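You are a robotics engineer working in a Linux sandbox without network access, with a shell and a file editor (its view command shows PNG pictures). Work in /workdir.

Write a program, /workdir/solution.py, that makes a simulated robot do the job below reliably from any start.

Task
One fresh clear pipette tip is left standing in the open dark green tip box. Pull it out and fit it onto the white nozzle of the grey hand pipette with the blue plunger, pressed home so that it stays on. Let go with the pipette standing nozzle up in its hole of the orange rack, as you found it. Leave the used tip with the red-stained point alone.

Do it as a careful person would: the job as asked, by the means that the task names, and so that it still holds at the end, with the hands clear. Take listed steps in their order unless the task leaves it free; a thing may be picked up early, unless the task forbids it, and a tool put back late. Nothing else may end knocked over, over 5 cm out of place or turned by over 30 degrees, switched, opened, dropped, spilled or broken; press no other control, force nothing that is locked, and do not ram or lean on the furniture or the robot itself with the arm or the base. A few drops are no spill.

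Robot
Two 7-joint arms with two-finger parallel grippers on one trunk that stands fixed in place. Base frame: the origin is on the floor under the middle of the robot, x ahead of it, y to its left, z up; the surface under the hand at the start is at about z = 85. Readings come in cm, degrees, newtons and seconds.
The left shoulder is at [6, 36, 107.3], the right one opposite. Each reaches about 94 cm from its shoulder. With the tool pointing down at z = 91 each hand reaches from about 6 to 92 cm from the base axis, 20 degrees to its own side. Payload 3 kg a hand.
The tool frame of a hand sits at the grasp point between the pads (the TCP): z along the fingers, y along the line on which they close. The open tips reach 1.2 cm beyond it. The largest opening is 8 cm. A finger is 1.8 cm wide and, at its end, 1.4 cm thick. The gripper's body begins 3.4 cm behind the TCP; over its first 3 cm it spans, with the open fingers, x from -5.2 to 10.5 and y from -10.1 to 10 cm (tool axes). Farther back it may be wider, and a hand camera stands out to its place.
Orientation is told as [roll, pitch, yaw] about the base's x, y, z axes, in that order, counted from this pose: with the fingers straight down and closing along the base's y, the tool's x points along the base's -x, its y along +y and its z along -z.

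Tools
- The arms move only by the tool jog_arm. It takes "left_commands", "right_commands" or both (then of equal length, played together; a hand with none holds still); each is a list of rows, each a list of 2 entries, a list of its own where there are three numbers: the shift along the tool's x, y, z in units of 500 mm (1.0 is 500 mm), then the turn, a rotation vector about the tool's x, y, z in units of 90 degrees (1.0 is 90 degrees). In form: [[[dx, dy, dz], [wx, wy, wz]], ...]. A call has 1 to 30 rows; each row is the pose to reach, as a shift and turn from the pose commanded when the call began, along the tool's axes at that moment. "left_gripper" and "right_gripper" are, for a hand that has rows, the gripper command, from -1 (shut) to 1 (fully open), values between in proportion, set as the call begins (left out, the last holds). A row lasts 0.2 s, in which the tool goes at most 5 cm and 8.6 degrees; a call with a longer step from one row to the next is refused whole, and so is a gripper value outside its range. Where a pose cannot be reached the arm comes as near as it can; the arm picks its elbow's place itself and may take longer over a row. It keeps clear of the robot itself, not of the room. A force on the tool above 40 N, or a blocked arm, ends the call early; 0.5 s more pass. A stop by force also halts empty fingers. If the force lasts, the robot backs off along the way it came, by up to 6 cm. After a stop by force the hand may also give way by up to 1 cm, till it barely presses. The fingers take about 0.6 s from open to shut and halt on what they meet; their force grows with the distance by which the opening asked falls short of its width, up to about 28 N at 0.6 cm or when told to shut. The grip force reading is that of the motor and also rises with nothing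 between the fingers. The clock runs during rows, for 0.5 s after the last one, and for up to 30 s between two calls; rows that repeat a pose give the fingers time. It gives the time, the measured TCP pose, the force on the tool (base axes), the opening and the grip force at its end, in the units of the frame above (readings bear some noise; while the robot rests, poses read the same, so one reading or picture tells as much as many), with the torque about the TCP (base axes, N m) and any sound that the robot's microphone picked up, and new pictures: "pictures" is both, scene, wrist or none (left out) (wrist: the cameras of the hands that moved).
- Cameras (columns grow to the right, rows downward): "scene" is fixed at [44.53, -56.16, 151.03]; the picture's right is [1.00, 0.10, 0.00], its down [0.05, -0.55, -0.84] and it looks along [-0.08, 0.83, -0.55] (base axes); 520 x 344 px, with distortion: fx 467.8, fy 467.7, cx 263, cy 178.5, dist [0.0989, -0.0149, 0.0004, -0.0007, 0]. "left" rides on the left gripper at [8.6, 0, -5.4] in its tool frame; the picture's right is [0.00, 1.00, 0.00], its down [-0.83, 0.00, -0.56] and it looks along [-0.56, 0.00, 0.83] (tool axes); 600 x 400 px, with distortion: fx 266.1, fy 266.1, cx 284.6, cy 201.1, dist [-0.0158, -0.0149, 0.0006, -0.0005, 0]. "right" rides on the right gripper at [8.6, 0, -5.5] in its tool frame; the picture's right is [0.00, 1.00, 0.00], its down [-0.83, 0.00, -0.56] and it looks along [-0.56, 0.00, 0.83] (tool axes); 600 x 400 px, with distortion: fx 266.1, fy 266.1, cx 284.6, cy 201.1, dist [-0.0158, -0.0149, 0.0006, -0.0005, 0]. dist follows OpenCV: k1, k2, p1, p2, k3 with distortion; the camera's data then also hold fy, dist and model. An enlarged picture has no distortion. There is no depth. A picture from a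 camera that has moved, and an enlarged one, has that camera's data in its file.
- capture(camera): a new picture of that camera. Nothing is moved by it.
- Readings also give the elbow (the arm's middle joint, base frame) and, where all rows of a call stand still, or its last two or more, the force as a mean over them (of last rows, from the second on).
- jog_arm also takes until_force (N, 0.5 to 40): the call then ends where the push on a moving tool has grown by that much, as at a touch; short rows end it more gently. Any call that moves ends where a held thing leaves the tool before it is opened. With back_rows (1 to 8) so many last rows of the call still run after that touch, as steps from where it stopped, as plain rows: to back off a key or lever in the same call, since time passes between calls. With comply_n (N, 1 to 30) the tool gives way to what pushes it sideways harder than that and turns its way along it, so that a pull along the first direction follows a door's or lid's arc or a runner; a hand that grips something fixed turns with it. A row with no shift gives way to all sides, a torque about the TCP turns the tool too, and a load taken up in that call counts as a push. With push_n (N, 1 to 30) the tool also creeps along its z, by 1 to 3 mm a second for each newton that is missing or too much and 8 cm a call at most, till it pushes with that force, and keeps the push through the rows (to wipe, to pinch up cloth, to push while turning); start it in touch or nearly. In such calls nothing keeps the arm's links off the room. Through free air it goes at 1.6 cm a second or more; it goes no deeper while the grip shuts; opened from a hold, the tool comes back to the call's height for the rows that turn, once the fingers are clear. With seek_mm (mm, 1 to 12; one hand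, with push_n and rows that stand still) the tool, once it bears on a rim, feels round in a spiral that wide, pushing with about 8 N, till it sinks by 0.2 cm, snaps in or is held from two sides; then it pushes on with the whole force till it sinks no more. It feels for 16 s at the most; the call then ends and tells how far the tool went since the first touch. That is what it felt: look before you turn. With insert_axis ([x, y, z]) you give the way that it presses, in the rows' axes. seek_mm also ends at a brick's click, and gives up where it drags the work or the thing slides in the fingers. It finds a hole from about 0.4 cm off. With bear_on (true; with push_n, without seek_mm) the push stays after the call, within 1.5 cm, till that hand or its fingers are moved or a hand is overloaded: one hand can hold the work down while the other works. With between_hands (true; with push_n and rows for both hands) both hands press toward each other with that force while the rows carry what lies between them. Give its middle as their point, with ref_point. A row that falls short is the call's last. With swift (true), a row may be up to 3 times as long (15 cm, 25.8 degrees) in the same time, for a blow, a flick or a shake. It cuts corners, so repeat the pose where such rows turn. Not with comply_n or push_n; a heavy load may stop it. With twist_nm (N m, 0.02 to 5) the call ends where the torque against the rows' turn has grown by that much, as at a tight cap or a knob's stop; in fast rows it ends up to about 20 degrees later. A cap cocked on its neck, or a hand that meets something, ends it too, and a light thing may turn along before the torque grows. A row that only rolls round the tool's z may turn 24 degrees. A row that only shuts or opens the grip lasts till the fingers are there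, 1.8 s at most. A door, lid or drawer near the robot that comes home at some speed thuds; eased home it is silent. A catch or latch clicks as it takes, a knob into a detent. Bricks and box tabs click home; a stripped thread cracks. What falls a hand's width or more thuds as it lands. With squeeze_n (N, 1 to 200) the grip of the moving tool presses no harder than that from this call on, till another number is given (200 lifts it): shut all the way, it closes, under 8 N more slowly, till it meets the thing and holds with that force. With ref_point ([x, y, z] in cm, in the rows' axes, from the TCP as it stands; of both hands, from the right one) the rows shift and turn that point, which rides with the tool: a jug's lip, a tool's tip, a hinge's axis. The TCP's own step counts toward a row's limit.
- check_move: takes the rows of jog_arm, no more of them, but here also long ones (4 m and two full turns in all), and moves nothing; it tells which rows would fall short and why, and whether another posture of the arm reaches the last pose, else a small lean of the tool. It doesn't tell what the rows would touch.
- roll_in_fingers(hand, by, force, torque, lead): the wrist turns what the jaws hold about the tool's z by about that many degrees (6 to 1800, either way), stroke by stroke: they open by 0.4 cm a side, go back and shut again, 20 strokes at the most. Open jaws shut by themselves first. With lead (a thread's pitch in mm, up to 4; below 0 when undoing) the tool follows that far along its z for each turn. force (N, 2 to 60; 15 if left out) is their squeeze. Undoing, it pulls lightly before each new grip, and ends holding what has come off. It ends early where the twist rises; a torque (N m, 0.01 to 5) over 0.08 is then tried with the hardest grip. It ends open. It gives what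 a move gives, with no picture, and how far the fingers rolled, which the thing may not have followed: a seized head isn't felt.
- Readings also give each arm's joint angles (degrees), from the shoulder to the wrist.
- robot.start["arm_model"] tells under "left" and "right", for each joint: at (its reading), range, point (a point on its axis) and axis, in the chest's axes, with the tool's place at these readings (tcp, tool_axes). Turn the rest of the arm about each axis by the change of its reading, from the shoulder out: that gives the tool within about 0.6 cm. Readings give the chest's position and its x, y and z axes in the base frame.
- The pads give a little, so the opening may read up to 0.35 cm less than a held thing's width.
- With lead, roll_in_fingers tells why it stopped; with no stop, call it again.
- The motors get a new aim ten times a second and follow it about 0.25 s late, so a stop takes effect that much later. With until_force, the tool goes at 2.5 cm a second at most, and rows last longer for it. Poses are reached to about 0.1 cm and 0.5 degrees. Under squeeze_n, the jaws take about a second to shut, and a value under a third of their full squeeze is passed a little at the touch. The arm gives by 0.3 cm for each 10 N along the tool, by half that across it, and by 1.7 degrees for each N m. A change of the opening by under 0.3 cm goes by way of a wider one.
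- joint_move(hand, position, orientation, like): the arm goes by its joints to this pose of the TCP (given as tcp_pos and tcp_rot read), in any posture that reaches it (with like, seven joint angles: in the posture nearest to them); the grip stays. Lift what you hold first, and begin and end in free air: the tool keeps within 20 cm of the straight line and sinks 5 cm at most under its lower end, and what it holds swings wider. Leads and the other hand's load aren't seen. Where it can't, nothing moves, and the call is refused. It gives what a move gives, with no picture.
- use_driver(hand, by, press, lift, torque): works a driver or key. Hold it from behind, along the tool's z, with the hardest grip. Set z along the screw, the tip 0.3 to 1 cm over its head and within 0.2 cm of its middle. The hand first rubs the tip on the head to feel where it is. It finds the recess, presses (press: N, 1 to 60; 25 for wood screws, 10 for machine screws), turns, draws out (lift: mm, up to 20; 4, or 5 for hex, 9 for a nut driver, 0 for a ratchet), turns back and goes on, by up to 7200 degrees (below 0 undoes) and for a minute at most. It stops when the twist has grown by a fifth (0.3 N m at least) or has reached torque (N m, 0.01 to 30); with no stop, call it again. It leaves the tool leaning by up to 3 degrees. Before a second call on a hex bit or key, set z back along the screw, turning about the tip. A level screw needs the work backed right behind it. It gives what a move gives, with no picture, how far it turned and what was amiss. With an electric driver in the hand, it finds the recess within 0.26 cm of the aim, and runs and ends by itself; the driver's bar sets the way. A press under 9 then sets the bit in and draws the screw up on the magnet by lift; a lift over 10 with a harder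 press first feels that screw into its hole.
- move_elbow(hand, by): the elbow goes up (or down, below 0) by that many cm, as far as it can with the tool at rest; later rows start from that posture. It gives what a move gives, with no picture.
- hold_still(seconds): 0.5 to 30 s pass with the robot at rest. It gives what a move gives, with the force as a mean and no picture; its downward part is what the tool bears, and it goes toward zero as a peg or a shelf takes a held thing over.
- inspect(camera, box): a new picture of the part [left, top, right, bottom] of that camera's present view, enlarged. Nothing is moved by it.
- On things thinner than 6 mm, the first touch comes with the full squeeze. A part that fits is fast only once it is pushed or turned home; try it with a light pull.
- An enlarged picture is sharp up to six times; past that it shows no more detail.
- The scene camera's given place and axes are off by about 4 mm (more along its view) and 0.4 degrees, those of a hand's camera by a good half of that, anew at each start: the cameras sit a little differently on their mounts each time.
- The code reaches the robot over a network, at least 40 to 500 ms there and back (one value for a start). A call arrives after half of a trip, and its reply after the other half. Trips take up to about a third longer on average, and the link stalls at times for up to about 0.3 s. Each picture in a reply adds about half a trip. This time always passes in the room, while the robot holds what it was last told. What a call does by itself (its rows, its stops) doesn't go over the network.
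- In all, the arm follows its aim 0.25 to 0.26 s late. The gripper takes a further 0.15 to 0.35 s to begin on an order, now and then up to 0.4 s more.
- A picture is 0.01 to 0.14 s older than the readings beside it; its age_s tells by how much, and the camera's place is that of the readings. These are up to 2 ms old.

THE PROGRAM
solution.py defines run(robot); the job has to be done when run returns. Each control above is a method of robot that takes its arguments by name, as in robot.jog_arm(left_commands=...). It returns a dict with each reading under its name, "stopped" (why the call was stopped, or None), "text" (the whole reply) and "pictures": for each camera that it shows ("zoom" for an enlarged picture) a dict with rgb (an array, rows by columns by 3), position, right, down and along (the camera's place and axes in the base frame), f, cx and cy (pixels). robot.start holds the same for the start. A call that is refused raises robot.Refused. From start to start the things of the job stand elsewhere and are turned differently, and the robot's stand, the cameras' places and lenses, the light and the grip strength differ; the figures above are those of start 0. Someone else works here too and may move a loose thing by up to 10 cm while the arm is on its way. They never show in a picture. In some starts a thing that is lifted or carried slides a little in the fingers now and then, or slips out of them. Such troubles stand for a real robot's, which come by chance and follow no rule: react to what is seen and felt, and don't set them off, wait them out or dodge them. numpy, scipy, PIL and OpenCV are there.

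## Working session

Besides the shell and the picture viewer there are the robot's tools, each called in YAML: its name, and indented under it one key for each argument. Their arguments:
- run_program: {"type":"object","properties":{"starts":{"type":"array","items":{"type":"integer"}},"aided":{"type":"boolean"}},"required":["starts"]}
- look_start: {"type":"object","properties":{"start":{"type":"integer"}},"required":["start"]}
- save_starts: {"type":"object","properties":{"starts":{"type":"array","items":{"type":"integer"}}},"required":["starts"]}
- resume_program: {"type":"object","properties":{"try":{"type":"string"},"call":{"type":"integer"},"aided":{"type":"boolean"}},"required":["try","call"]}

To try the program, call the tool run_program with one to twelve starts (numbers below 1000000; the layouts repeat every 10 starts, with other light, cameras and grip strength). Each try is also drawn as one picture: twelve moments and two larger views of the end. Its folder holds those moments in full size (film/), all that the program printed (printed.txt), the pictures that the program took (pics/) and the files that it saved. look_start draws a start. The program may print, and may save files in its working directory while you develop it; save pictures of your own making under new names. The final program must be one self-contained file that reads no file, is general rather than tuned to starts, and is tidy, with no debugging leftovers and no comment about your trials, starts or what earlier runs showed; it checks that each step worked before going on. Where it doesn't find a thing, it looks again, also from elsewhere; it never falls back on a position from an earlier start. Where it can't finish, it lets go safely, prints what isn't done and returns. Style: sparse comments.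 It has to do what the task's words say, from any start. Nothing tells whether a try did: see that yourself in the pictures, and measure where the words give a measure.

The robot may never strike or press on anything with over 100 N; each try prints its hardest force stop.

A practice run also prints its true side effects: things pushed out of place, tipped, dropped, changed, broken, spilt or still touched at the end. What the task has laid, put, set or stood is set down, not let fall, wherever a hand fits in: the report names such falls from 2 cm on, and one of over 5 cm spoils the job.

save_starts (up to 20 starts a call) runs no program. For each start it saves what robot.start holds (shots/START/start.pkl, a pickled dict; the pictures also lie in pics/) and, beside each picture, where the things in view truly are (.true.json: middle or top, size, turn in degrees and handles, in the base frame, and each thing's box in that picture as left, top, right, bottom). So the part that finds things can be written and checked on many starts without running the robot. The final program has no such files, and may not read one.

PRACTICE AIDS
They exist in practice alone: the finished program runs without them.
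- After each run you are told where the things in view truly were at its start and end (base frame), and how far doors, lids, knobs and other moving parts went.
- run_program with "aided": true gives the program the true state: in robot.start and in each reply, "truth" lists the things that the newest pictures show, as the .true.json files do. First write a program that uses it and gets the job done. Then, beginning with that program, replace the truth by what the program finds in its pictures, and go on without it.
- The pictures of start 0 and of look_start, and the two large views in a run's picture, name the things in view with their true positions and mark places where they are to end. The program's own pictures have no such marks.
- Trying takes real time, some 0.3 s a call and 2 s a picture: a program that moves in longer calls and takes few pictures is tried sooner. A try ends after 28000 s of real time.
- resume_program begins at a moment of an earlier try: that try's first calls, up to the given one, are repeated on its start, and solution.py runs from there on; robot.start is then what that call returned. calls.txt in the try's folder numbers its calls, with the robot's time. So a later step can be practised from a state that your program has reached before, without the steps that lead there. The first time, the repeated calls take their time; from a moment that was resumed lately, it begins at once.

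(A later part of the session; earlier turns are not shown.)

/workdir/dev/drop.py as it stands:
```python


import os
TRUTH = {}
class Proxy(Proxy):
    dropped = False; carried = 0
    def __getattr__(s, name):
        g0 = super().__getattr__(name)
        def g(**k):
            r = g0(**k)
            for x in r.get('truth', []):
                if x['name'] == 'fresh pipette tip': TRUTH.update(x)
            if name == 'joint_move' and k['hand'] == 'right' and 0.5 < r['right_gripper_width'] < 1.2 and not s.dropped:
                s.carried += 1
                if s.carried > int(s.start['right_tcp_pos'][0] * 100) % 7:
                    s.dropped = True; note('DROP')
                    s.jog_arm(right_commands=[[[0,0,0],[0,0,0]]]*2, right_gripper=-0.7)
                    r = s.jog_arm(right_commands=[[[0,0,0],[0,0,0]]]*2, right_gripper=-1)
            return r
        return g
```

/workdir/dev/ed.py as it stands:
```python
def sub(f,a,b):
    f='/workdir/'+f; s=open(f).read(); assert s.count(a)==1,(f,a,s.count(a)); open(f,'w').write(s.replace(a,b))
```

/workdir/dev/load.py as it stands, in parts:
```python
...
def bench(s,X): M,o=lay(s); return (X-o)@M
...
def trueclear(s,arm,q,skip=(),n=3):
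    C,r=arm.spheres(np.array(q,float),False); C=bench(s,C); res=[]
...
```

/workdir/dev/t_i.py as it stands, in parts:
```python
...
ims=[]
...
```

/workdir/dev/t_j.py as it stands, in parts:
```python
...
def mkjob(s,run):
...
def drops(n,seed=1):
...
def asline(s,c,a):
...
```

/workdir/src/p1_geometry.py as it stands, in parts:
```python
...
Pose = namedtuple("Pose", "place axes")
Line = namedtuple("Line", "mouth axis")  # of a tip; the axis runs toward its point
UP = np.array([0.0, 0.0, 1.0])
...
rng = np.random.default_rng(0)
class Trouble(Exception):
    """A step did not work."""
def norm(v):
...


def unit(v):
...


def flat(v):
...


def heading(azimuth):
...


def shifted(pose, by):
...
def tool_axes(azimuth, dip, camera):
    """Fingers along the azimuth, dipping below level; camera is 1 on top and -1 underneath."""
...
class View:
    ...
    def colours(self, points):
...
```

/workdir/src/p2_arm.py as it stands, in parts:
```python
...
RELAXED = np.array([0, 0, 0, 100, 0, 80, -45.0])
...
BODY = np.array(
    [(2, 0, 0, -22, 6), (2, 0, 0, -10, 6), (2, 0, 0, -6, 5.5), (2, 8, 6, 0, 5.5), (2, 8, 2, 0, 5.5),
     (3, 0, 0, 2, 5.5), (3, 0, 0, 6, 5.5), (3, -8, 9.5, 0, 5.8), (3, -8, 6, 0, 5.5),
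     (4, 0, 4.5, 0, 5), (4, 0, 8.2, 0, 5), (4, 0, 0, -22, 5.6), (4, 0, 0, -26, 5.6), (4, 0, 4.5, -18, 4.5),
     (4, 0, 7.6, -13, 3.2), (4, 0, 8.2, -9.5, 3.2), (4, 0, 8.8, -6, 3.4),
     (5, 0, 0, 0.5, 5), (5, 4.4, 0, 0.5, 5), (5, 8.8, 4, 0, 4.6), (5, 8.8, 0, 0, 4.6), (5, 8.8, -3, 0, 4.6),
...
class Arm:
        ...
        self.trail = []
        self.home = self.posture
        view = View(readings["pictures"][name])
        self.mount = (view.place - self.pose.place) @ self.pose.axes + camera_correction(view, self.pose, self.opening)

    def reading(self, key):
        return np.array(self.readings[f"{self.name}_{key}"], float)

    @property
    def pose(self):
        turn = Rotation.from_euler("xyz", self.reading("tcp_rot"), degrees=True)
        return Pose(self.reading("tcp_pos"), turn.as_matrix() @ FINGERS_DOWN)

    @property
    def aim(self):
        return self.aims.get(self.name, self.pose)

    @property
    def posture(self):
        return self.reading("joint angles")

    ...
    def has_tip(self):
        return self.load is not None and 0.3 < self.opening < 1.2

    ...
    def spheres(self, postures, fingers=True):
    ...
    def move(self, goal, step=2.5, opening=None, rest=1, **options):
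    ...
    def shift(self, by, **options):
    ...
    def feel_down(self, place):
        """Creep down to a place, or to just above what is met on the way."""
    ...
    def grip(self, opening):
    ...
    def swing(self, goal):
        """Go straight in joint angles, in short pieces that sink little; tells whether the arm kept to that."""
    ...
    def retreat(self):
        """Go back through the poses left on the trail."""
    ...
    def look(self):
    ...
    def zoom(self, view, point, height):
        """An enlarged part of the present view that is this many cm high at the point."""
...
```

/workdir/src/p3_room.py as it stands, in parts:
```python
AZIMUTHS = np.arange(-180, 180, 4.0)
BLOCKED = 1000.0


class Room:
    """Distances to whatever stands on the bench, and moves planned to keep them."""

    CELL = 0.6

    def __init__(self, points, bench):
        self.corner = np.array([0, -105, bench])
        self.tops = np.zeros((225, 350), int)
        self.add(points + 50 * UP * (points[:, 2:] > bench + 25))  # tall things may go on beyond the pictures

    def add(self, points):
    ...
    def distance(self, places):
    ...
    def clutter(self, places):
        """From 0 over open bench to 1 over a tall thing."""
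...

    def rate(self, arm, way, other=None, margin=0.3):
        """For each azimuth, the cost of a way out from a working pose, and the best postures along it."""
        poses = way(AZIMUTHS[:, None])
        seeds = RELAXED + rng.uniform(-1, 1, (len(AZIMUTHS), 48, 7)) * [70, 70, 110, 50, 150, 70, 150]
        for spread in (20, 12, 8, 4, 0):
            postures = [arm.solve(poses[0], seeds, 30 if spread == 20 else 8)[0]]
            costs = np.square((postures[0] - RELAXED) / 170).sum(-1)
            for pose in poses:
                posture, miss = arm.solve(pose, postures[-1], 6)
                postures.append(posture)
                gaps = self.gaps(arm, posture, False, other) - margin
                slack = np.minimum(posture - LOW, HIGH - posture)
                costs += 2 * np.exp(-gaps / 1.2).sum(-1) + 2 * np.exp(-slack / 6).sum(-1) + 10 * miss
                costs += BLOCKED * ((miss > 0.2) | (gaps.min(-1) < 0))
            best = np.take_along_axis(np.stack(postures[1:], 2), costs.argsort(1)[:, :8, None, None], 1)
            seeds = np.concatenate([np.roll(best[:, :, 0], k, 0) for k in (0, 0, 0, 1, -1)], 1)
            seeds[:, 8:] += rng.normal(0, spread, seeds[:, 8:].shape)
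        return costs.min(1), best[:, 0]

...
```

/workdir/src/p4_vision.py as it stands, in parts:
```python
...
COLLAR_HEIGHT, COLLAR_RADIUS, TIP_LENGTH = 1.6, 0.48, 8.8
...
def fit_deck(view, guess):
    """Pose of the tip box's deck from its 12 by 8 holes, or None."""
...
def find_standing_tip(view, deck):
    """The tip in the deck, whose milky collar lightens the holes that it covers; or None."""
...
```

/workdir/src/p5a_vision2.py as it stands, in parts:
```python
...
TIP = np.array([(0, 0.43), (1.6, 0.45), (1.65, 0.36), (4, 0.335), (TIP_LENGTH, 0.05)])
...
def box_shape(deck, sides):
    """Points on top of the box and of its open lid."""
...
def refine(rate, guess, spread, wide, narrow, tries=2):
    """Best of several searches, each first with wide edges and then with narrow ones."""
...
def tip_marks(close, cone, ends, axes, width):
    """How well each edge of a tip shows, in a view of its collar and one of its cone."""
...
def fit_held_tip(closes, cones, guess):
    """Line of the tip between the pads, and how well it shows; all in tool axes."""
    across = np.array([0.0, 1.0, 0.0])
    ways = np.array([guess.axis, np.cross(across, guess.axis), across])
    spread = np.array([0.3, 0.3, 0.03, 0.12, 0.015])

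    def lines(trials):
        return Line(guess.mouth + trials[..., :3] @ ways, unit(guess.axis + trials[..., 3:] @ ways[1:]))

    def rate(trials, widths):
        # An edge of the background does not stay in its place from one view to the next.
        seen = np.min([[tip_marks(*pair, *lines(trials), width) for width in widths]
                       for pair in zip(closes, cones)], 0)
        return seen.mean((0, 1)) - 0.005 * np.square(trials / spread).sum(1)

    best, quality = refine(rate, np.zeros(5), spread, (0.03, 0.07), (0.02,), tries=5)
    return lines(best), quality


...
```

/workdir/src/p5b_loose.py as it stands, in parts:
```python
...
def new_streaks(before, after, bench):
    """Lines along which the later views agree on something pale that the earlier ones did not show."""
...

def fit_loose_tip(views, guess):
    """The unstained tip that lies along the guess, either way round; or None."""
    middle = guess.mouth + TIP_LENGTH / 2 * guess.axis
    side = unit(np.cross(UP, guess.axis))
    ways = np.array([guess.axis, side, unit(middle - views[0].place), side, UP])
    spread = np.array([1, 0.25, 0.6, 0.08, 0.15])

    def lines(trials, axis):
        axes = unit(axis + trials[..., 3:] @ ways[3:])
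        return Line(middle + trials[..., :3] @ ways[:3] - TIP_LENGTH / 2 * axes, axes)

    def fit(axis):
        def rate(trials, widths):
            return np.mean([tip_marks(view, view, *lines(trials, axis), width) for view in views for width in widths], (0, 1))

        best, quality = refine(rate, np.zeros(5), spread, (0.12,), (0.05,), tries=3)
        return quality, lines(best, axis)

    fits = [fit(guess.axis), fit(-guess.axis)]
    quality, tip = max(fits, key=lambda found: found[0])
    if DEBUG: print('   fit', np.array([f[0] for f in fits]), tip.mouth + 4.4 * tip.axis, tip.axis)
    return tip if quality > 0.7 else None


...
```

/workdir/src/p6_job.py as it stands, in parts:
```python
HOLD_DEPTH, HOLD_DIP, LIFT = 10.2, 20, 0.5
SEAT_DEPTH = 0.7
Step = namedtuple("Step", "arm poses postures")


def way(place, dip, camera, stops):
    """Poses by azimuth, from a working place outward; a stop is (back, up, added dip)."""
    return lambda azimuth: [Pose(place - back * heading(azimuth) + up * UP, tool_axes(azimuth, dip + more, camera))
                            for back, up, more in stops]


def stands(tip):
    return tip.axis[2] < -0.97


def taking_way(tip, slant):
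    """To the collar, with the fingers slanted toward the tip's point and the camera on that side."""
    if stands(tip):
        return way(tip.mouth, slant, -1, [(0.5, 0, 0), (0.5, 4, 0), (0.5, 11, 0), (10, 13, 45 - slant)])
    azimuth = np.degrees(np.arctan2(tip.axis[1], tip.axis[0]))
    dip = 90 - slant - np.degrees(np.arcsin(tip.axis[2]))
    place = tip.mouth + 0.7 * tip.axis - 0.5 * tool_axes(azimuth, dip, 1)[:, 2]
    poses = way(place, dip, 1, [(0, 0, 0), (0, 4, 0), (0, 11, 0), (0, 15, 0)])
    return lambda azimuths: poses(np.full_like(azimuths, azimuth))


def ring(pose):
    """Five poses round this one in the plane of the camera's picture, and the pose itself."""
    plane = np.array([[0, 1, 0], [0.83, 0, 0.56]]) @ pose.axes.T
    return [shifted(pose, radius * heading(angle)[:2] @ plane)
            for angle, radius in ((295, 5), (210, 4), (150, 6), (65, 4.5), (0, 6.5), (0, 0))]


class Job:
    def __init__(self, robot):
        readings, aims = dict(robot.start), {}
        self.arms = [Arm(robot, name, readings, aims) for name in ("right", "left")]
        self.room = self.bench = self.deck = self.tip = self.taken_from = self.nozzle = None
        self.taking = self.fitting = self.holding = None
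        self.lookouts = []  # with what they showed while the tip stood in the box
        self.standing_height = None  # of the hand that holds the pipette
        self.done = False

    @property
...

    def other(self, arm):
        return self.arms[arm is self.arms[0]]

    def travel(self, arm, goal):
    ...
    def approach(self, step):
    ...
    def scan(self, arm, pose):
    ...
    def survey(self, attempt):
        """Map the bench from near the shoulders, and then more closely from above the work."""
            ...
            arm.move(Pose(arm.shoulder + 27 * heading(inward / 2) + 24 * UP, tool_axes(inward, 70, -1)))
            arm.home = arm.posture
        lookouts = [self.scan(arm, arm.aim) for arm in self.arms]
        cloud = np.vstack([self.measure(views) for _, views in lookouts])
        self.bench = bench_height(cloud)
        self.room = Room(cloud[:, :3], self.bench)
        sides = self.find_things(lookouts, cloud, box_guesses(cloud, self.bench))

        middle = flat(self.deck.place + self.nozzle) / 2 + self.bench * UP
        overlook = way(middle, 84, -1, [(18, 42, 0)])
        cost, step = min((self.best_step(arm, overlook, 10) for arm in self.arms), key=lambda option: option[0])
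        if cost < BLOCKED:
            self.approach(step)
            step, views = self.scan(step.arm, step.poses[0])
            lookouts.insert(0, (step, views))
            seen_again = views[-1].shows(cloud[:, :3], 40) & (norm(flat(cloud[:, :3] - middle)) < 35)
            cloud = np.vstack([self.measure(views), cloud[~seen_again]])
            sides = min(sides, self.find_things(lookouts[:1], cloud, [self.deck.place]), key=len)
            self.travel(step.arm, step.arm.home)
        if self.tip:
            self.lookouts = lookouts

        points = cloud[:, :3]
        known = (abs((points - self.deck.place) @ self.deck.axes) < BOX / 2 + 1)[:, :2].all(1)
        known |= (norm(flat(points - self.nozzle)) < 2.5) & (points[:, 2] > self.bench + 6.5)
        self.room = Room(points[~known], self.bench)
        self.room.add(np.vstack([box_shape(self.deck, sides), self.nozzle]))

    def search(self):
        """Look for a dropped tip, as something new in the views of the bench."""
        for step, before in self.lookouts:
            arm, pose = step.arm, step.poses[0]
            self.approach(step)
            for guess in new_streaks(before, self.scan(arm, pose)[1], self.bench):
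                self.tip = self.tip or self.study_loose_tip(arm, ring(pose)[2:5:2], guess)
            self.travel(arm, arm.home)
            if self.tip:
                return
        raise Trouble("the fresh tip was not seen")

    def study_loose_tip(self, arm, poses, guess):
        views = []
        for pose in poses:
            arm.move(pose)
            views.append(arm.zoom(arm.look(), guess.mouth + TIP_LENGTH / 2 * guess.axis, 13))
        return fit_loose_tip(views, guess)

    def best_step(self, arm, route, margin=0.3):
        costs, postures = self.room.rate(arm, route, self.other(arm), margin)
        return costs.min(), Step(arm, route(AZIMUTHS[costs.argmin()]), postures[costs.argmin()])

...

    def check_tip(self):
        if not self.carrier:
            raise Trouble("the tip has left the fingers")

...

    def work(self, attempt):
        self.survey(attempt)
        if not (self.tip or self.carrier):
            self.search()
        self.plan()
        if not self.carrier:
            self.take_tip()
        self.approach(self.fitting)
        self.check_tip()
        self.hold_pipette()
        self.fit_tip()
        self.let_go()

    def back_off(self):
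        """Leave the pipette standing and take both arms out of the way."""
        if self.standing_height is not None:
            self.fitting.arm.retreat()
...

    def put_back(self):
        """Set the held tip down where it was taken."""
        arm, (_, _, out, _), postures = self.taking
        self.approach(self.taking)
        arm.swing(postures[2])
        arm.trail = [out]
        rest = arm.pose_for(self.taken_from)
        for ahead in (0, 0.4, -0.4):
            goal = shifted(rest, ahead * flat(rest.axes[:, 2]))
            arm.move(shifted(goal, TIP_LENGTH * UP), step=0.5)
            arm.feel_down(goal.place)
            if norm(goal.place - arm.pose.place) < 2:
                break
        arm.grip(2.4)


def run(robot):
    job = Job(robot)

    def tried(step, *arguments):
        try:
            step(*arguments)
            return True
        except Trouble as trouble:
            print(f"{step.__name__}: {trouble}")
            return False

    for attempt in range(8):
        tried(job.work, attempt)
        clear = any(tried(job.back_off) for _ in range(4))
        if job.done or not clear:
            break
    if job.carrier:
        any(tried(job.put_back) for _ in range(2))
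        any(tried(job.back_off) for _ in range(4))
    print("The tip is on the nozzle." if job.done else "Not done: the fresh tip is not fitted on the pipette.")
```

```bash
cd /workdir; python - <<'E'
exec(open('/workdir/dev/ed.py').read())
import re
f='src/p3_room.py'
sub(f,'''    def rate(self, arm, way, other=None, margin=0.3):
        """For each azimuth, the cost of a way out from a working pose, and the best postures along it."""
        poses = way(AZIMUTHS[:, None])
        seeds = RELAXED + rng.uniform(-1, 1, (len(AZIMUTHS), 48, 7)) * [70, 70, 110, 50, 150, 70, 150]
''','''    def hand_gaps(self, poses):
        hand = np.vstack([BODY[BODY[:, 0] == 6, 1:], (0, 2.6, -1.8, 1.3), (0, -2.6, -1.8, 1.3)])
        return (self.distance(poses.place[:, None] + hand[:, :3] @ poses.axes.mT) - hand[:, 3]).min(1)

    def rate(self, arm, options, other=None, margin=0.3):
        """For each way out from a working pose its cost, and the best postures along it."""
        poses = pick(options, np.s_[:, None])
        seeds = RELAXED + rng.uniform(-1, 1, (len(poses[0].place), 48, 7)) * [70, 70, 110, 50, 150, 70, 150]
''')
sub(f,"poses.axes.mT","poses.axes.swapaxes(1, 2)")
sub(f,'''BLOCKED = 1000.0

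''','''BLOCKED = 1000.0


def ways(places, azimuths, camera, stops):
    """Poses for each azimuth, from a working place outward; a stop is (back, up, dip)."""
    return [Pose(places - back * heading(azimuths) + up * UP, tool_axes(azimuths, dip, camera))
            for back, up, dip in stops]


def pick(options, index):
    return [Pose(places[index], axes[index]) for places, axes in options]

''')
s=open('src/p5b_loose.py').read()
s=s[:s.index('def fit_loose_tip')]+'''def looks_fresh(view, tip):
    """Whether a body along this line is paler than the ground on both sides, and not red at its point."""
    along = np.linspace(0.3, TIP_LENGTH - 0.8, 24)[:, None]
    side = unit(np.cross(tip.axis, tip.mouth - view.place))
    centres, radii = tip.mouth + along * tip.axis, np.interp(along, *TIP.T)
    body = np.mean([view.colours(centres + k * radii * side) for k in (-0.6, 0, 0.6)], 0)
    gains = body - [view.colours(centres + k * (radii + 0.2) * side) for k in (-1, 1)]
    red, green, blue = gains.T
    if DEBUG: print('      pale %.2f' % (blue.min(1) > 2).mean(), 'red %.0f' % (red - green)[-3:].min(1).mean())
    return (blue.min(1) > 2).mean() > 0.6 and (red - green)[-3:].min(1).mean() < 20


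def fit_loose_tip(views, guess):
    """The fresh tip that lies along the guess, either way round; or None."""
    middle = guess.mouth + TIP_LENGTH / 2 * guess.axis
    side = unit(np.cross(UP, guess.axis))
    directions = np.array([guess.axis, side, unit(middle - views[0].place), side, UP])
    spread = np.array([1, 0.3, 0.6, 0.08, 0.15])

    def fit(axis):
        def lines(trials):
            axes = unit(axis + trials[..., 3:] @ directions[3:])
            return Line(middle + trials[..., :3] @ directions[:3] - TIP_LENGTH / 2 * axes, axes)

        def rate(trials, widths):
            seen = [tip_marks(view, view, *lines(trials), width) for view in views for width in widths]
            return np.mean(seen, (0, 1)) - 0.005 * np.square(trials / spread).sum(1)

        best, quality = refine(rate, np.zeros(5), spread, (0.12,), (0.05,), tries=4)
        return lines(best), quality

    tip, quality = max(fit(guess.axis), fit(-guess.axis), key=lambda found: found[1])
    if DEBUG: print('   fit %.2f' % quality, tip.mouth + 4.4 * tip.axis, tip.axis)
    return tip if quality > 1 and all(looks_fresh(view, tip) for view in views) else None


DEBUG = 1
'''
open('src/p5b_loose.py','w').write(s)
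f='src/p5a_vision2.py'
sub(f,"ways = np.array([guess.axis, np.cross","directions = np.array([guess.axis, np.cross")
sub(f,"return Line(guess.mouth + trials[..., :3] @ ways, unit(guess.axis + trials[..., 3:] @ ways[1:]))","return Line(guess.mouth + trials[..., :3] @ directions, unit(guess.axis + trials[..., 3:] @ directions[1:]))")

f='src/p6_job.py'
s=open(f).read()
def between(a,b,new):
    global s
    i=s.index(a); j=s.index(b,i); s=s[:i]+new+s[j:]
between('def way(','def ring(','''def stands(tip):
    return tip.axis[2] < -0.97


def slant_of(axis):
    """How far the fingers lean toward the point of a tip with this axis, given in tool axes."""
    return np.degrees(np.arctan(axis[2] / axis[0]))


def standing_grips(tip, slant):
    """To the collar, with the camera on the side of the tip's point."""
    return ways(tip.mouth, AZIMUTHS, -1, [(0.5, 0, slant), (0.5, 4, slant), (0.5, 11, slant), (10, 13, 45)])


def lying_grips(tip, along, turn, slant):
    """Down to a place along the tip, with the camera turned this far from the tip's point."""
    azimuths = np.degrees(np.arctan2(tip.axis[..., 1], tip.axis[..., 0])) + turn
    dip = 90 - slant - np.degrees(np.arcsin(tip.axis[..., 2])) * np.cos(np.radians(turn))
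    return ways(tip.mouth + along * tip.axis + 0.9 * UP, azimuths, 1,
                [(0, 0, dip), (0, 4, dip), (0, 11, dip), (0, 15, 70)])


''')
s=s.replace("self.room = self.bench = self.deck = self.tip = self.taken_from = self.nozzle = None","self.room = self.bench = self.deck = self.tip = self.nozzle = None")
s=s.replace("        self.done = False\n","        self.taken = self.done = False\n")
s=s.replace('''    def other(self, arm):''','''    @property
    def middle(self):
        return flat(self.deck.place + self.nozzle) / 2 + self.bench * UP

    def other(self, arm):''')
s=s.replace('''        middle = flat(self.deck.place + self.nozzle) / 2 + self.bench * UP
        overlook = way(middle, 84, -1, [(18, 42, 0)])
''','''        overlook = ways(self.middle, AZIMUTHS, -1, [(18, 42, 84)])
''')
s=s.replace("norm(flat(cloud[:, :3] - middle)) < 35","norm(flat(cloud[:, :3] - self.middle)) < 35")
s=s.replace('''        if self.tip:
            self.lookouts = lookouts''','''        if not self.taken:
            self.lookouts = lookouts''')
s=s.replace('''        self.room.add(np.vstack([box_shape(self.deck, sides), self.nozzle]))''','''        barrel = self.nozzle - 8.7 * UP + 0.8 * heading(AZIMUTHS)
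        self.room.add(np.vstack([box_shape(self.deck, sides), barrel, self.nozzle]))''')
between('    def search(','    def study_loose_tip','''    def search(self):
        """Look for a dropped tip, as something new in the views of the bench."""
        tip = None
        for step, before in self.lookouts:
            arm, pose = step.arm, step.poses[0]
            self.approach(step)
            for guess in new_streaks(before, self.scan(arm, pose)[1], self.bench):
                tip = tip or self.study_loose_tip(arm, ring(pose)[2:5:2], guess)
            self.travel(arm, arm.home)
            if tip or self.tip:
                break
        self.tip = tip or self.tip

''')
between('    def best_step(','    def check_tip','''    def best_step(self, arm, options, margin=0.3, extra=0):
        costs, postures = self.room.rate(arm, options, self.other(arm), margin)
        costs += extra
        return costs.min(), Step(arm, pick(options, costs.argmin()), postures[costs.argmin()])

    def best_pair(self, arm, slant, coming_from):
        """Fitting and holding from opposite sides, so that the holding hand is a dark ground for the nozzle."""
        holder, dip = self.other(arm), -np.clip(slant, -10, 32)
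        fit = ways(self.nozzle, AZIMUTHS, 1, [(0.2, -0.5, dip), (3, 0, dip), (0.2, 4, dip), (4, 12, dip)])
        hold = ways(self.nozzle - HOLD_DEPTH * UP, AZIMUTHS, -1, [(0.2, 0, 20), (5, 0, 20), (6, 7, 20)])
        (fit_costs, fits), (hold_costs, holds) = self.room.rate(arm, fit), self.room.rate(holder, hold)
        fit_costs += np.square(norm(fits[:, -1] - coming_from) / 80)
        costs = fit_costs[:, None] + hold_costs + np.square(((AZIMUTHS[:, None] - AZIMUTHS) % 360 - 180) / 8)
        (first, first_radii), (second, second_radii) = arm.spheres(fits[:, 0]), holder.spheres(holds[:, 0])
        for i, j in zip(*np.unravel_index(np.argsort(costs, None)[:200], costs.shape)):
            if (norm(first[i, :, None] - second[j]) - first_radii[:, None] - second_radii).min() > 1:
                return costs[i, j], Step(arm, pick(fit, i), fits[i]), Step(holder, pick(hold, j), holds[j])
        return BLOCKED, None, None

    def roomy_grips(self, along, skew, flips, slant):
        """The best of many grips on the lying tip within these ranges; the closing pads straighten a skew one."""
        skews = rng.uniform(-skew, skew, 2000)
        grips = lying_grips(self.tip, rng.uniform(*along, (2000, 1)), skews + rng.choice(flips, 2000),
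                            rng.uniform(*slant, 2000))
        gaps = self.room.hand_gaps(grips[0])
        costs = 30 * np.exp(-gaps) + np.square(skews / 7) + BLOCKED * (gaps < 0.3)
        best = costs.argsort()[:90]
        return pick(grips, best), costs[best]

    def plans(self, grips, extra=0):
        for arm in self.arms:
            cost, taking = self.best_step(arm, grips, extra=extra)
            if cost < BLOCKED:
                more, *steps = self.best_pair(arm, slant_of(self.tip.axis @ taking.poses[0].axes), taking.postures[2])
                yield cost + more, taking, *steps

    def choose(self, plans):
        cost, *steps = min(plans, key=lambda plan: plan[0], default=[BLOCKED])
        if cost < BLOCKED:
            self.taking, self.fitting, self.holding = steps
        return cost < BLOCKED

    def plan(self):
        """Tells whether there is a way to take the tip and fit it."""
        arm = self.carrier
        if arm:
            cost, *steps = self.best_pair(arm, min(slant_of(arm.load.axis), 25), self.taking.postures[2])
            return self.choose([(cost, self.taking, *steps)])
        if stands(self.tip):
            return any(self.choose(self.plans(standing_grips(self.tip, slant))) for slant in (25, 32))
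        return self.choose(self.plans(*self.roomy_grips((0.8, 0.8), 18, [0], (-8, 25))))

    def take_tip(self):
        arm, poses, postures = self.taking
        self.approach(self.taking)
        if stands(self.tip):
            view = arm.zoom(arm.look(), self.deck.place, 11)
            deck = fit_deck(view, self.deck.place)
            tip = deck and find_standing_tip(view, deck)
        else:
            sideways = 2 * poses[-1].axes[:, 1]
            tip = self.study_loose_tip(arm, [shifted(poses[-1], sideways), shifted(poses[-1], -sideways)], self.tip)
        if tip is None or norm(tip.mouth - self.tip.mouth) > 1.5:
            raise Trouble("the tip is no longer where it was seen")
        grasp, _, out, _ = (shifted(pose, tip.mouth - self.tip.mouth) for pose in poses)
        arm.grip(3.2)
        arm.swing(postures[2])
        arm.trail = [out]
        self.descend(arm, grasp, 0 if stands(tip) else 0.6)
        arm.grip(0)
        radius = np.interp((grasp.place - tip.mouth) @ tip.axis, *TIP.T)
        if abs(arm.opening - 2 * radius) > 0.3:
            arm.grip(3.2)
            raise Trouble("the fingers did not close on the tip")
        between_pads = arm.pose.axes * [1, 0, 1]
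        arm.load = Line((tip.mouth - arm.pose.place) @ between_pads, unit(tip.axis @ between_pads))
        self.taken = True
        arm.shift(2 * UP, step=0.5)
        arm.retreat()
        self.check_tip()

    def descend(self, arm, pose, beyond):
        arm.move(shifted(pose, 2 * UP), step=0.5, until_force=8)
        arm.feel_down(pose.place - beyond * UP)
        if norm(pose.place - arm.pose.place) > 1:
            raise Trouble("the hand met something on its way down")

    def lay_down(self):
        """Lay the held tip on open bench, where a hand has room to take it by the collar."""
        arm = self.carrier
        mouth, axis = arm.load
        spots = Line(self.middle + flat(rng.uniform(-8, 8, (2000, 3))) + 0.4 * UP, heading(rng.uniform(0, 360, 2000)))
        laying = lying_grips(spots, -mouth @ axis, 180 * (axis[0] < 0), slant_of(axis))
        taking = lying_grips(spots, 0.8, 0, 12)
        gaps = np.minimum(self.room.hand_gaps(laying[0]), self.room.hand_gaps(taking[0]))
        best = np.argsort(self.room.clutter(spots.mouth + 4 * spots.axis) - gaps)[:120]
        cost, step = self.best_step(arm, pick(laying, best), extra=self.room.rate(arm, pick(taking, best))[0])
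        if cost >= BLOCKED:
            raise Trouble("there is no room to lay the tip down")
        self.travel(arm, step.postures[2])
        self.check_tip()
        arm.trail = [step.poses[2]]
        self.descend(arm, step.poses[0], 0.6)
        self.tip, arm.load = arm.tip, None
        arm.grip(1.6)
        arm.grip(3.2)
        arm.retreat()

    def move_tip(self):
        """Take a tip that lies in a narrow place by any part of it, and lay it in the open."""
        grips, extra = self.roomy_grips((0.8, 5), 28, [0, 180], (-45, 45))
        if not self.choose((*self.best_step(arm, grips, extra=extra), None, None) for arm in self.arms):
            raise Trouble("the tip lies out of reach")
        self.take_tip()
        self.lay_down()
        self.back_off()

''')
between('    def work(','        self.approach(self.fitting)','''    def work(self, attempt):
        self.survey(attempt)
        if not self.carrier:
            if self.taken:
                self.search()
            if not self.tip:
                raise Trouble("the fresh tip was not seen")
        planned = self.plan()
        if not (planned or self.carrier or stands(self.tip)):
            self.move_tip()
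            planned = self.plan()
        if not planned:
            raise Trouble("the arms have no room to take the tip and fit it")
        if not self.carrier:
            self.take_tip()
''')
between('\n    def put_back(','\n\ndef run(','')
s=s.replace('job.put_back','job.lay_down').replace("HOLD_DEPTH, HOLD_DIP, LIFT = 10.2, 20, 0.5\nSEAT_DEPTH = 0.7\n","HOLD_DEPTH, LIFT, SEAT_DEPTH = 10.2, 0.5, 0.7\n")
open(f,'w').write(s)
E
sed -i 's/0.3 < self.opening < 1.2/0.25 < self.opening < 1.2/' src/p2_arm.py
sed -i '/st=\[x/,+1d' dev/t_i.py; python dev/t_i.py | grep -v rate
cat > dev/t_k.py <<'E'
__name__='x'
exec(open('/workdir/dev/t_j.py').read())
for s,run in ((0,'023_start0'),(2,'023_start2')):
    j=mkjob(s,run); res=[]
    for c,a in drops(14):
        j.tip=asline(s,c,a); t=time.time(); p=j.plan(); msg='direct'
        if not p:
            grips, extra = j.roomy_grips((0.8, 5), 28, [0, 180], (-45, 45)); p=j.choose((*j.best_step(arm, grips, extra=extra), None, None) for arm in j.arms); msg='move' if p else 'NONE'
        g=j.taking.poses[0]
        print(c[:2].round(),round(np.degrees(np.arctan2(a[1],a[0]))),msg,*((j.taking.arm.name,'along %.1f'%((g.place-j.tip.mouth)@j.tip.axis),j.tip.axis@g.axes,trueclear(s,j.taking.arm,j.taking.postures[0],n=2)) if p else ()),'%.0fs'%(time.time()-t),flush=True)
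E
python dev/t_k.py
```

```text
0 true [58.5  8.7 85.3]
   fit 1.80 [58.37  8.64 85.28] [ 0.54 -0.84 -0.05]
      pale 1.00 red -7
      pale 1.00 red -7
   6.1s
   fit 0.88 [57.57  6.43 85.08] [-0.5   0.86 -0.05]
1 true [81.8 12.7 85.3]
   fit 1.69 [81.65 12.45 85.23] [ 0.98 -0.19 -0.05]
      pale 0.96 red -7
      pale 0.75 red -7
   5.9s
   fit 1.15 [81.06 10.77 85.96] [-0.9   0.27  0.33]
      pale 0.00 red -8
2 true [ 78.8 -22.2  85.3]
   fit 1.65 [ 78.8  -22.17  85.32] [ 0.51  0.86 -0.05]
      pale 1.00 red -7
      pale 1.00 red -8
   6.2s
   fit 0.37 [ 75.85 -20.63  85.28] [ 0.63  0.73 -0.25]
4 true [44.9  7.6 85.3]
   fit 1.71 [44.75  7.56 85.23] [-0.99  0.12 -0.04]
      pale 1.00 red -5
      pale 0.83 red -2
   6.0s
   fit 0.55 [44.69  3.65 85.18] [ 0.91 -0.41 -0.06]
5 true [ 78.8 -26.9  85.3]
   fit 1.53 [ 78.71 -27.11  85.13] [ 0.85 -0.52 -0.03]
      pale 1.00 red -5
      pale 1.00 red -5
   6.2s
   fit 0.79 [ 73.62 -27.33  85.04] [ 0.87 -0.49 -0.02]
7 true [ 52.   -1.3 118.8]
   fit 0.48 [65.04  7.07 85.86] [-0.23 -0.96  0.12]
   6.2s
   fit 0.21 [62.55  6.64 86.13] [-0.41 -0.91  0.08]
13 true [42.7 -6.  90.8]
   fit 1.96 [42.82 -5.92 90.61] [-0.82 -0.57 -0.03]
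      pale 1.00 red -4
      pale 1.00 red -7
   6.3s
   fit 1.04 [45.91 -3.52 90.63] [ 0.75  0.66 -0.08]
      pale 0.58 red -1
15 true [ 83.8 -30.6  85.3]
   fit 1.58 [ 83.97 -30.66  85.28] [ 1.   -0.01 -0.04]
      pale 0.96 red -5
      pale 0.96 red -5
   5.7s
   fit 0.85 [ 82.51 -28.17  85.01] [-0.99 -0.13  0.03]
[59. 11.] 52 direct left along 0.8 [0.98 0.   0.19] [(2.5, 'noz'), (2.9, 'red')] 10s
[48. 11.] 152 direct left along 0.8 [ 0.95 -0.27 -0.13] [(1.3, 'rack'), (2.8, 'pip')] 10s
[53.  9.] -162 direct right along 0.8 [ 1.   -0.01  0.09] [(2.2, 'noz'), (4.3, 'rack')] 10s
[59.  4.] -166 direct right along 0.8 [ 0.97  0.19 -0.13] [(-0.2, 'noz'), (1.8, 'rack')] 10s
[52.  3.] 109 move right along 4.9 [-0.89  0.17 -0.43] [(1.4, 'rack'), (2.2, 'table')] 8s
[61.  4.] 145 move left along 4.7 [ 0.94  0.22 -0.27] [(1.6, 'table'), (2.1, 'noz')] 8s
[52.  2.] -90 direct right along 0.8 [0.92 0.   0.39] [(2.4, 'noz'), (2.4, 'pip')] 10s
[55. 14.] -7 move right along 2.1 [-0.99  0.1  -0.09] [(3.4, 'post'), (3.8, 'rack')] 8s
[54.  6.] -11 direct left along 0.8 [ 0.95  0.29 -0.12] [(0.6, 'rack'), (2.6, 'noz')] 10s
[56. 21.] -136 NONE 8s
[54. 20.] -30 NONE 8s
[62. -0.] 165 move left along 4.3 [-0.87  0.03 -0.5 ] [(1.0, 'noz'), (1.8, 'table')] 8s
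[58.  5.] -53 direct right along 0.8 [ 0.91 -0.11  0.39] [(2.1, 'rack'), (2.8, 'noz')] 11s
[52.  3.] -58 direct right along 0.8 [ 0.91 -0.05  0.41] [(1.1, 'rack'), (2.3, 'noz')] 10s
[59. 11.] 52 direct right along 0.8 [ 1.   -0.06  0.03] [(0.9, 'noz'), (2.8, 'red')] 8s
[48. 11.] 152 direct right along 0.8 [ 0.97 -0.22 -0.13] [(1.0, 'rack'), (2.5, 'pip')] 9s
[53.  9.] -162 move right along 4.0 [-0.99 -0.01  0.14] [(0.9, 'noz'), (3.4, 'red')] 10s
[59.  4.] -166 move right along 4.8 [ 0.96 -0.24  0.14] [(1.2, 'noz'), (1.8, 'rack')] 11s
[52.  3.] 109 move right along 4.9 [-0.88  0.23 -0.41] [(1.9, 'rack'), (2.3, 'table')] 10s
[61.  4.] 145 move right along 4.9 [ 0.99  0.12 -0.12] [(-0.3, 'noz'), (2.5, 'red')] 10s
[52.  2.] -90 direct right along 0.8 [0.95 0.01 0.31] [(2.0, 'noz'), (2.1, 'rack')] 8s
[55. 14.] -7 NONE 10s
[54.  6.] -11 move right along 4.3 [-0.97 -0.02 -0.24] [(1.9, 'noz'), (2.7, 'rack')] 11s
[56. 21.] -136 NONE 11s
[54. 20.] -30 NONE 11s
[62. -0.] 165 move right along 4.7 [ 0.99 -0.08 -0.06] [(0.0, 'noz'), (1.3, 'rack')] 10s
[58.  5.] -53 direct right along 0.8 [ 0.92 -0.11  0.38] [(2.1, 'rack'), (2.8, 'noz')] 9s
[52.  3.] -58 direct right along 0.8 [ 0.9  -0.13  0.41] [(1.9, 'rack'), (3.1, 'table')] 9s
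```

```bash
cd /workdir; python - <<'E'
exec(open('/workdir/dev/ed.py').read())
f='src/p6_job.py'
sub(f,'''        barrel = self.nozzle - 8.7 * UP + 0.8 * heading(AZIMUTHS)
        self.room.add(np.vstack([box_shape(self.deck, sides), barrel, self.nozzle]))''','''        self.room.add(np.vstack([box_shape(self.deck, sides), self.nozzle + 0.8 * (UP + heading(AZIMUTHS))]))''')
sub(f,"best = costs.argsort()[:90]","best = np.argsort(costs + rng.uniform(0, 30, 2000))[:160]  # kept varied, since the arms reach only some")
f='src/p5b_loose.py'
sub(f,"mean() > 0.6 and","mean() > 0.65 and")
sub(f,"quality > 1 and","quality > 1.1 and")
s=open(f).read().replace('if DEBUG: print','if DEBUG: note'); open(f,'w').write(s)
E
echo "note=print" >> dev/load.py; bash dev/build.sh dbg.py drop.py
```

```text
(no output)
```

run_program:
  starts: [0,2,4,5,7,13]
  aided: true

```text
start 0: the program ran to its end; ended at 317 s after 200 calls; force stops 0; side effects: none; picture: runs/024_start0/film.png
truly, at the start (base frame, cm): hand pipette middle [46.0, -1.6, 96.7], turned -90.0 degrees; glass vial middle [67.0, -11.6, 94.3], turned -110.0 degrees; glass vial middle [67.0, -13.2, 94.3], turned -73.0 degrees; glass vial middle [67.0, -16.4, 94.3], turned -99.0 degrees; glass vial middle [69.1, -11.6, 94.3], turned -107.0 degrees; glass vial middle [69.1, -13.2, 94.3], turned -70.0 degrees; fresh pipette tip middle [62.2, 23.0, 91.2], turned -90.0 degrees; glass vial middle [67.0, -21.3, 94.3], turned -88.0 degrees; glass vial middle [71.1, -11.6, 94.3], turned -104.0 degrees; glass vial middle [71.1, -13.2, 94.3], turned -67.0 degrees; glass vial middle [69.1, -21.3, 94.3], turned -85.0 degrees; tube rack middle [46.0, -10.0, 87.7], turned -90.0 degrees; glass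 vial middle [73.2, -13.2, 94.3], turned -64.0 degrees; vial rack middle [70.1, -18.5, 93.0], turned -90.0 degrees; glass vial middle [67.0, -26.1, 94.3], turned -77.0 degrees; carboy cap middle [75.5, 46.7, 103.4], turned -90.0 degrees
truly, at the end (base frame, cm): hand pipette middle [45.9, -1.7, 96.7], turned -90.0 degrees; fresh pipette tip middle [45.9, -1.7, 109.6], turned -78.0 degrees
truly, parts that move: tip box lid turns from 0 (shut) to 115 (open) degrees: 110 at the start, 110 to 110 on the way, 110 at the end; pipette plunger slides from 0 (shut) to 14 (open) mm: -0 at the start, -0 to -0 on the way, -0 at the end
The tip is on the nozzle.

start 2: the program ran to its end; ended at 571 s after 364 calls; force stops 0; side effects: none; picture: runs/024_start2/film.png
truly, at the start (base frame, cm): hand pipette middle [66.8, -26.6, 96.7], turned -135.0 degrees; tube rack middle [60.8, -32.5, 87.7], turned -135.0 degrees; glass vial middle [68.9, -54.2, 94.3], turned -120.0 degrees; glass vial middle [67.7, -55.3, 94.3], turned -133.0 degrees; glass vial middle [70.0, -53.1, 94.3], turned -107.0 degrees; glass vial middle [66.6, -56.5, 94.3], turned -146.0 degrees; glass vial middle [71.2, -51.9, 94.3], turned -144.0 degrees; glass vial middle [72.3, -50.8, 94.3], turned -131.0 degrees; glass vial middle [73.5, -49.6, 94.3], turned -118.0 degrees; glass vial middle [70.3, -55.6, 94.3], turned -117.0 degrees; glass vial middle [69.2, -56.8, 94.3], turned -130.0 degrees; glass vial middle [71.5, -54.5, 94.3], turned -154.0 degrees
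truly, at the end (base frame, cm): hand pipette middle [66.7, -26.6, 96.7], turned -135.0 degrees; fresh pipette tip middle [66.7, -26.7, 109.6], turned -31.0 degrees
truly, parts that move: tip box lid turns from 0 (shut) to 115 (open) degrees: 110 at the start, 110 to 110.1 on the way, 110.1 at the end
work: the tip has left the fingers
The tip is on the nozzle.

start 4: the program ran to its end; ended at 528 s after 328 calls; force stops 0; side effects: none; picture: runs/024_start4/film.png
truly, at the start (base frame, cm): hand pipette middle [46.0, -1.6, 96.7], turned -90.0 degrees; glass vial middle [67.0, -21.3, 94.3], turned -88.0 degrees; glass vial middle [67.0, -19.7, 94.3], turned -75.0 degrees; glass vial middle [67.0, -22.9, 94.3], turned -101.0 degrees; glass vial middle [67.0, -18.0, 94.3], turned -62.0 degrees; glass vial middle [67.0, -24.5, 94.3], turned -64.0 degrees; glass vial middle [67.0, -16.4, 94.3], turned -99.0 degrees; glass vial middle [67.0, -26.1, 94.3], turned -77.0 degrees; glass vial middle [69.1, -21.3, 94.3], turned -85.0 degrees; glass vial middle [69.1, -19.7, 94.3], turned -72.0 degrees; glass vial middle [67.0, -14.8, 94.3], turned -86.0 degrees; glass vial middle [69.1, -18.0, 94.3], turned -109.0 degrees; glass vial middle [69.1, -16.4, 94.3], turned -96.0 degrees; glass vial middle [67.0, -13.2, 94.3], turned -73.0 degrees; glass vial middle [69.1, -14.8, 94.3], turned -83.0 degrees; glass vial middle [71.1, -21.3, 94.3], turned -82.0 degrees
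truly, at the end (base frame, cm): hand pipette middle [46.2, -1.8, 96.7], turned -90.0 degrees; fresh pipette tip middle [46.2, -1.8, 109.6], turned 4.0 degrees
truly, parts that move: pipette plunger slides from 0 (shut) to 14 (open) mm: -0 at the start, -0 to -0 on the way, -0 at the end; tip box lid turns from 0 (shut) to 115 (open) degrees: 110 at the start, 110 to 110 on the way, 110 at the end; shaker table slides from -3 (shut) to 3 (open) mm: 0 at the start, 0 to 0 on the way, 0 at the end; pump switch turns from 0 (shut) to 24 (open) degrees: -0 at the start, -0 to -0 on the way, -0 at the end
work: the tip has left the fingers
The tip is on the nozzle.

start 5: the program ran to its end; ended at 620 s after 351 calls; force stops 0; side effects: none; picture: runs/024_start5/film.png
truly, at the start (base frame, cm): hand pipette middle [66.8, -26.6, 96.7], turned -135.0 degrees; glass vial middle [67.7, -55.3, 94.3], turned -133.0 degrees; tube rack middle [60.8, -32.5, 87.7], turned -135.0 degrees; glass vial middle [68.9, -54.2, 94.3], turned -120.0 degrees; glass vial middle [66.6, -56.5, 94.3], turned -146.0 degrees; glass vial middle [65.4, -57.6, 94.3], turned -109.0 degrees; glass vial middle [64.3, -58.8, 94.3], turned -122.0 degrees; glass vial middle [71.5, -54.5, 94.3], turned -154.0 degrees; sample pot cap middle [54.7, -61.1, 90.1], turned -135.0 degrees; glass vial middle [71.8, -57.1, 94.3], turned -114.0 degrees; vial rack middle [71.8, -55.6, 93.0], turned -135.0 degrees; used pipette tip middle [57.3, -51.2, 85.3], turned 155.0 degrees
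truly, at the end (base frame, cm): hand pipette middle [66.7, -26.8, 96.7], turned -135.0 degrees; fresh pipette tip middle [66.8, -26.8, 109.6], turned 99.0 degrees
truly, parts that move: pipette plunger slides from 0 (shut) to 14 (open) mm: -0 at the start, -0 to -0 on the way, -0 at the end; tip box lid turns from 0 (shut) to 115 (open) degrees: 110 at the start, 110 to 110.1 on the way, 110.1 at the end; shaker table slides from -3 (shut) to 3 (open) mm: 0 at the start, 0 to 0 on the way, 0 at the end; pump switch turns from 0 (shut) to 24 (open) degrees: -0 at the start, -0 to -0 on the way, -0 at the end
work: the tip has left the fingers
The tip is on the nozzle.

start 7: the program ran to its end; ended at 339 s after 199 calls; force stops 0; side effects: none; picture: runs/024_start7/film.png
truly, at the start (base frame, cm): hand pipette middle [46.0, -1.6, 96.7], turned -90.0 degrees; glass vial middle [67.0, -13.2, 94.3], turned -73.0 degrees; glass vial middle [67.0, -14.8, 94.3], turned -86.0 degrees; glass vial middle [67.0, -11.5, 94.3], turned -110.0 degrees; glass vial middle [67.0, -19.6, 94.3], turned -75.0 degrees; glass vial middle [69.1, -13.2, 94.3], turned -70.0 degrees; glass vial middle [69.1, -14.8, 94.3], turned -83.0 degrees; glass vial middle [69.1, -16.4, 94.3], turned -96.0 degrees; glass vial middle [67.0, -21.3, 94.3], turned -88.0 degrees; glass vial middle [69.1, -18.0, 94.3], turned -109.0 degrees; glass vial middle [69.1, -19.6, 94.3], turned -72.0 degrees; glass vial middle [71.1, -13.2, 94.3], turned -67.0 degrees; glass vial middle [71.1, -14.8, 94.3], turned -80.0 degrees; glass vial middle [71.1, -11.5, 94.3], turned -104.0 degrees; glass vial middle [71.1, -16.4, 94.3], turned -93.0 degrees; glass vial middle [67.0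, -24.5, 94.3], turned -64.0 degrees
truly, at the end (base frame, cm): hand pipette middle [46.1, -1.7, 96.7], turned -90.0 degrees; fresh pipette tip middle [46.1, -1.7, 109.6], turned -39.0 degrees
truly, parts that move: tip box lid turns from 0 (shut) to 115 (open) degrees: 110 at the start, 110 to 110.1 on the way, 110.1 at the end
back_off: a call for the left arm was refused: it found no way there; nothing moved
The tip is on the nozzle.

start 13: the program ran to its end; ended at 2274 s after 1434 calls; force stops 0; side effects: none; picture: runs/024_start13/film.png
truly, at the start (base frame, cm): hand pipette middle [46.0, -1.6, 96.7], turned -90.0 degrees; glass vial middle [67.0, -18.0, 94.3], turned -62.0 degrees; glass vial middle [67.0, -21.3, 94.3], turned -88.0 degrees; glass vial middle [67.0, -22.9, 94.3], turned -101.0 degrees; glass vial middle [67.0, -14.8, 94.3], turned -86.0 degrees; glass vial middle [67.0, -24.5, 94.3], turned -64.0 degrees; glass vial middle [67.0, -11.5, 94.3], turned -110.0 degrees; glass vial middle [69.1, -19.6, 94.3], turned -72.0 degrees; glass vial middle [69.1, -21.3, 94.3], turned -85.0 degrees; glass vial middle [69.1, -16.4, 94.3], turned -96.0 degrees; glass vial middle [71.1, -19.6, 94.3], turned -69.0 degrees; vial rack middle [70.1, -18.5, 93.0], turned -90.0 degrees; tube rack middle [46.0, -10.0, 87.7], turned -90.0 degrees; sample pot cap middle [61.9, -34.6, 90.1], turned -90.0 degrees; used pipette tip middle [56.7, -25.7, 85.3], turned -160.0 degrees; sample pot middle [61.9, -34.6, 87.7], turned -90.0 degrees
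truly, at the end (base frame, cm): hand pipette middle [46.0, -1.6, 96.7], turned -90.0 degrees
truly, parts that move: tip box lid turns from 0 (shut) to 115 (open) degrees: 110 at the start, 110 to 110 on the way, 110 at the end; shaker table slides from -3 (shut) to 3 (open) mm: 0 at the start, 0 to 0 on the way, 0 at the end; pump switch turns from 0 (shut) to 24 (open) degrees: -0 at the start, -0 to -0 on the way, -0 at the end; pump speed dial turns from 0 (shut) to 180 (open) degrees: 120 at the start, 120 to 120 on the way, 120 at the end
work: the tip has left the fingers
work: the fresh tip was not seen
work: the fresh tip was not seen
work: the fresh tip was not seen
work: the fresh tip was not seen
work: the fresh tip was not seen
work: the fresh tip was not seen
work: the fresh tip was not seen
Not done: the fresh tip is not fitted on the pipette.
```

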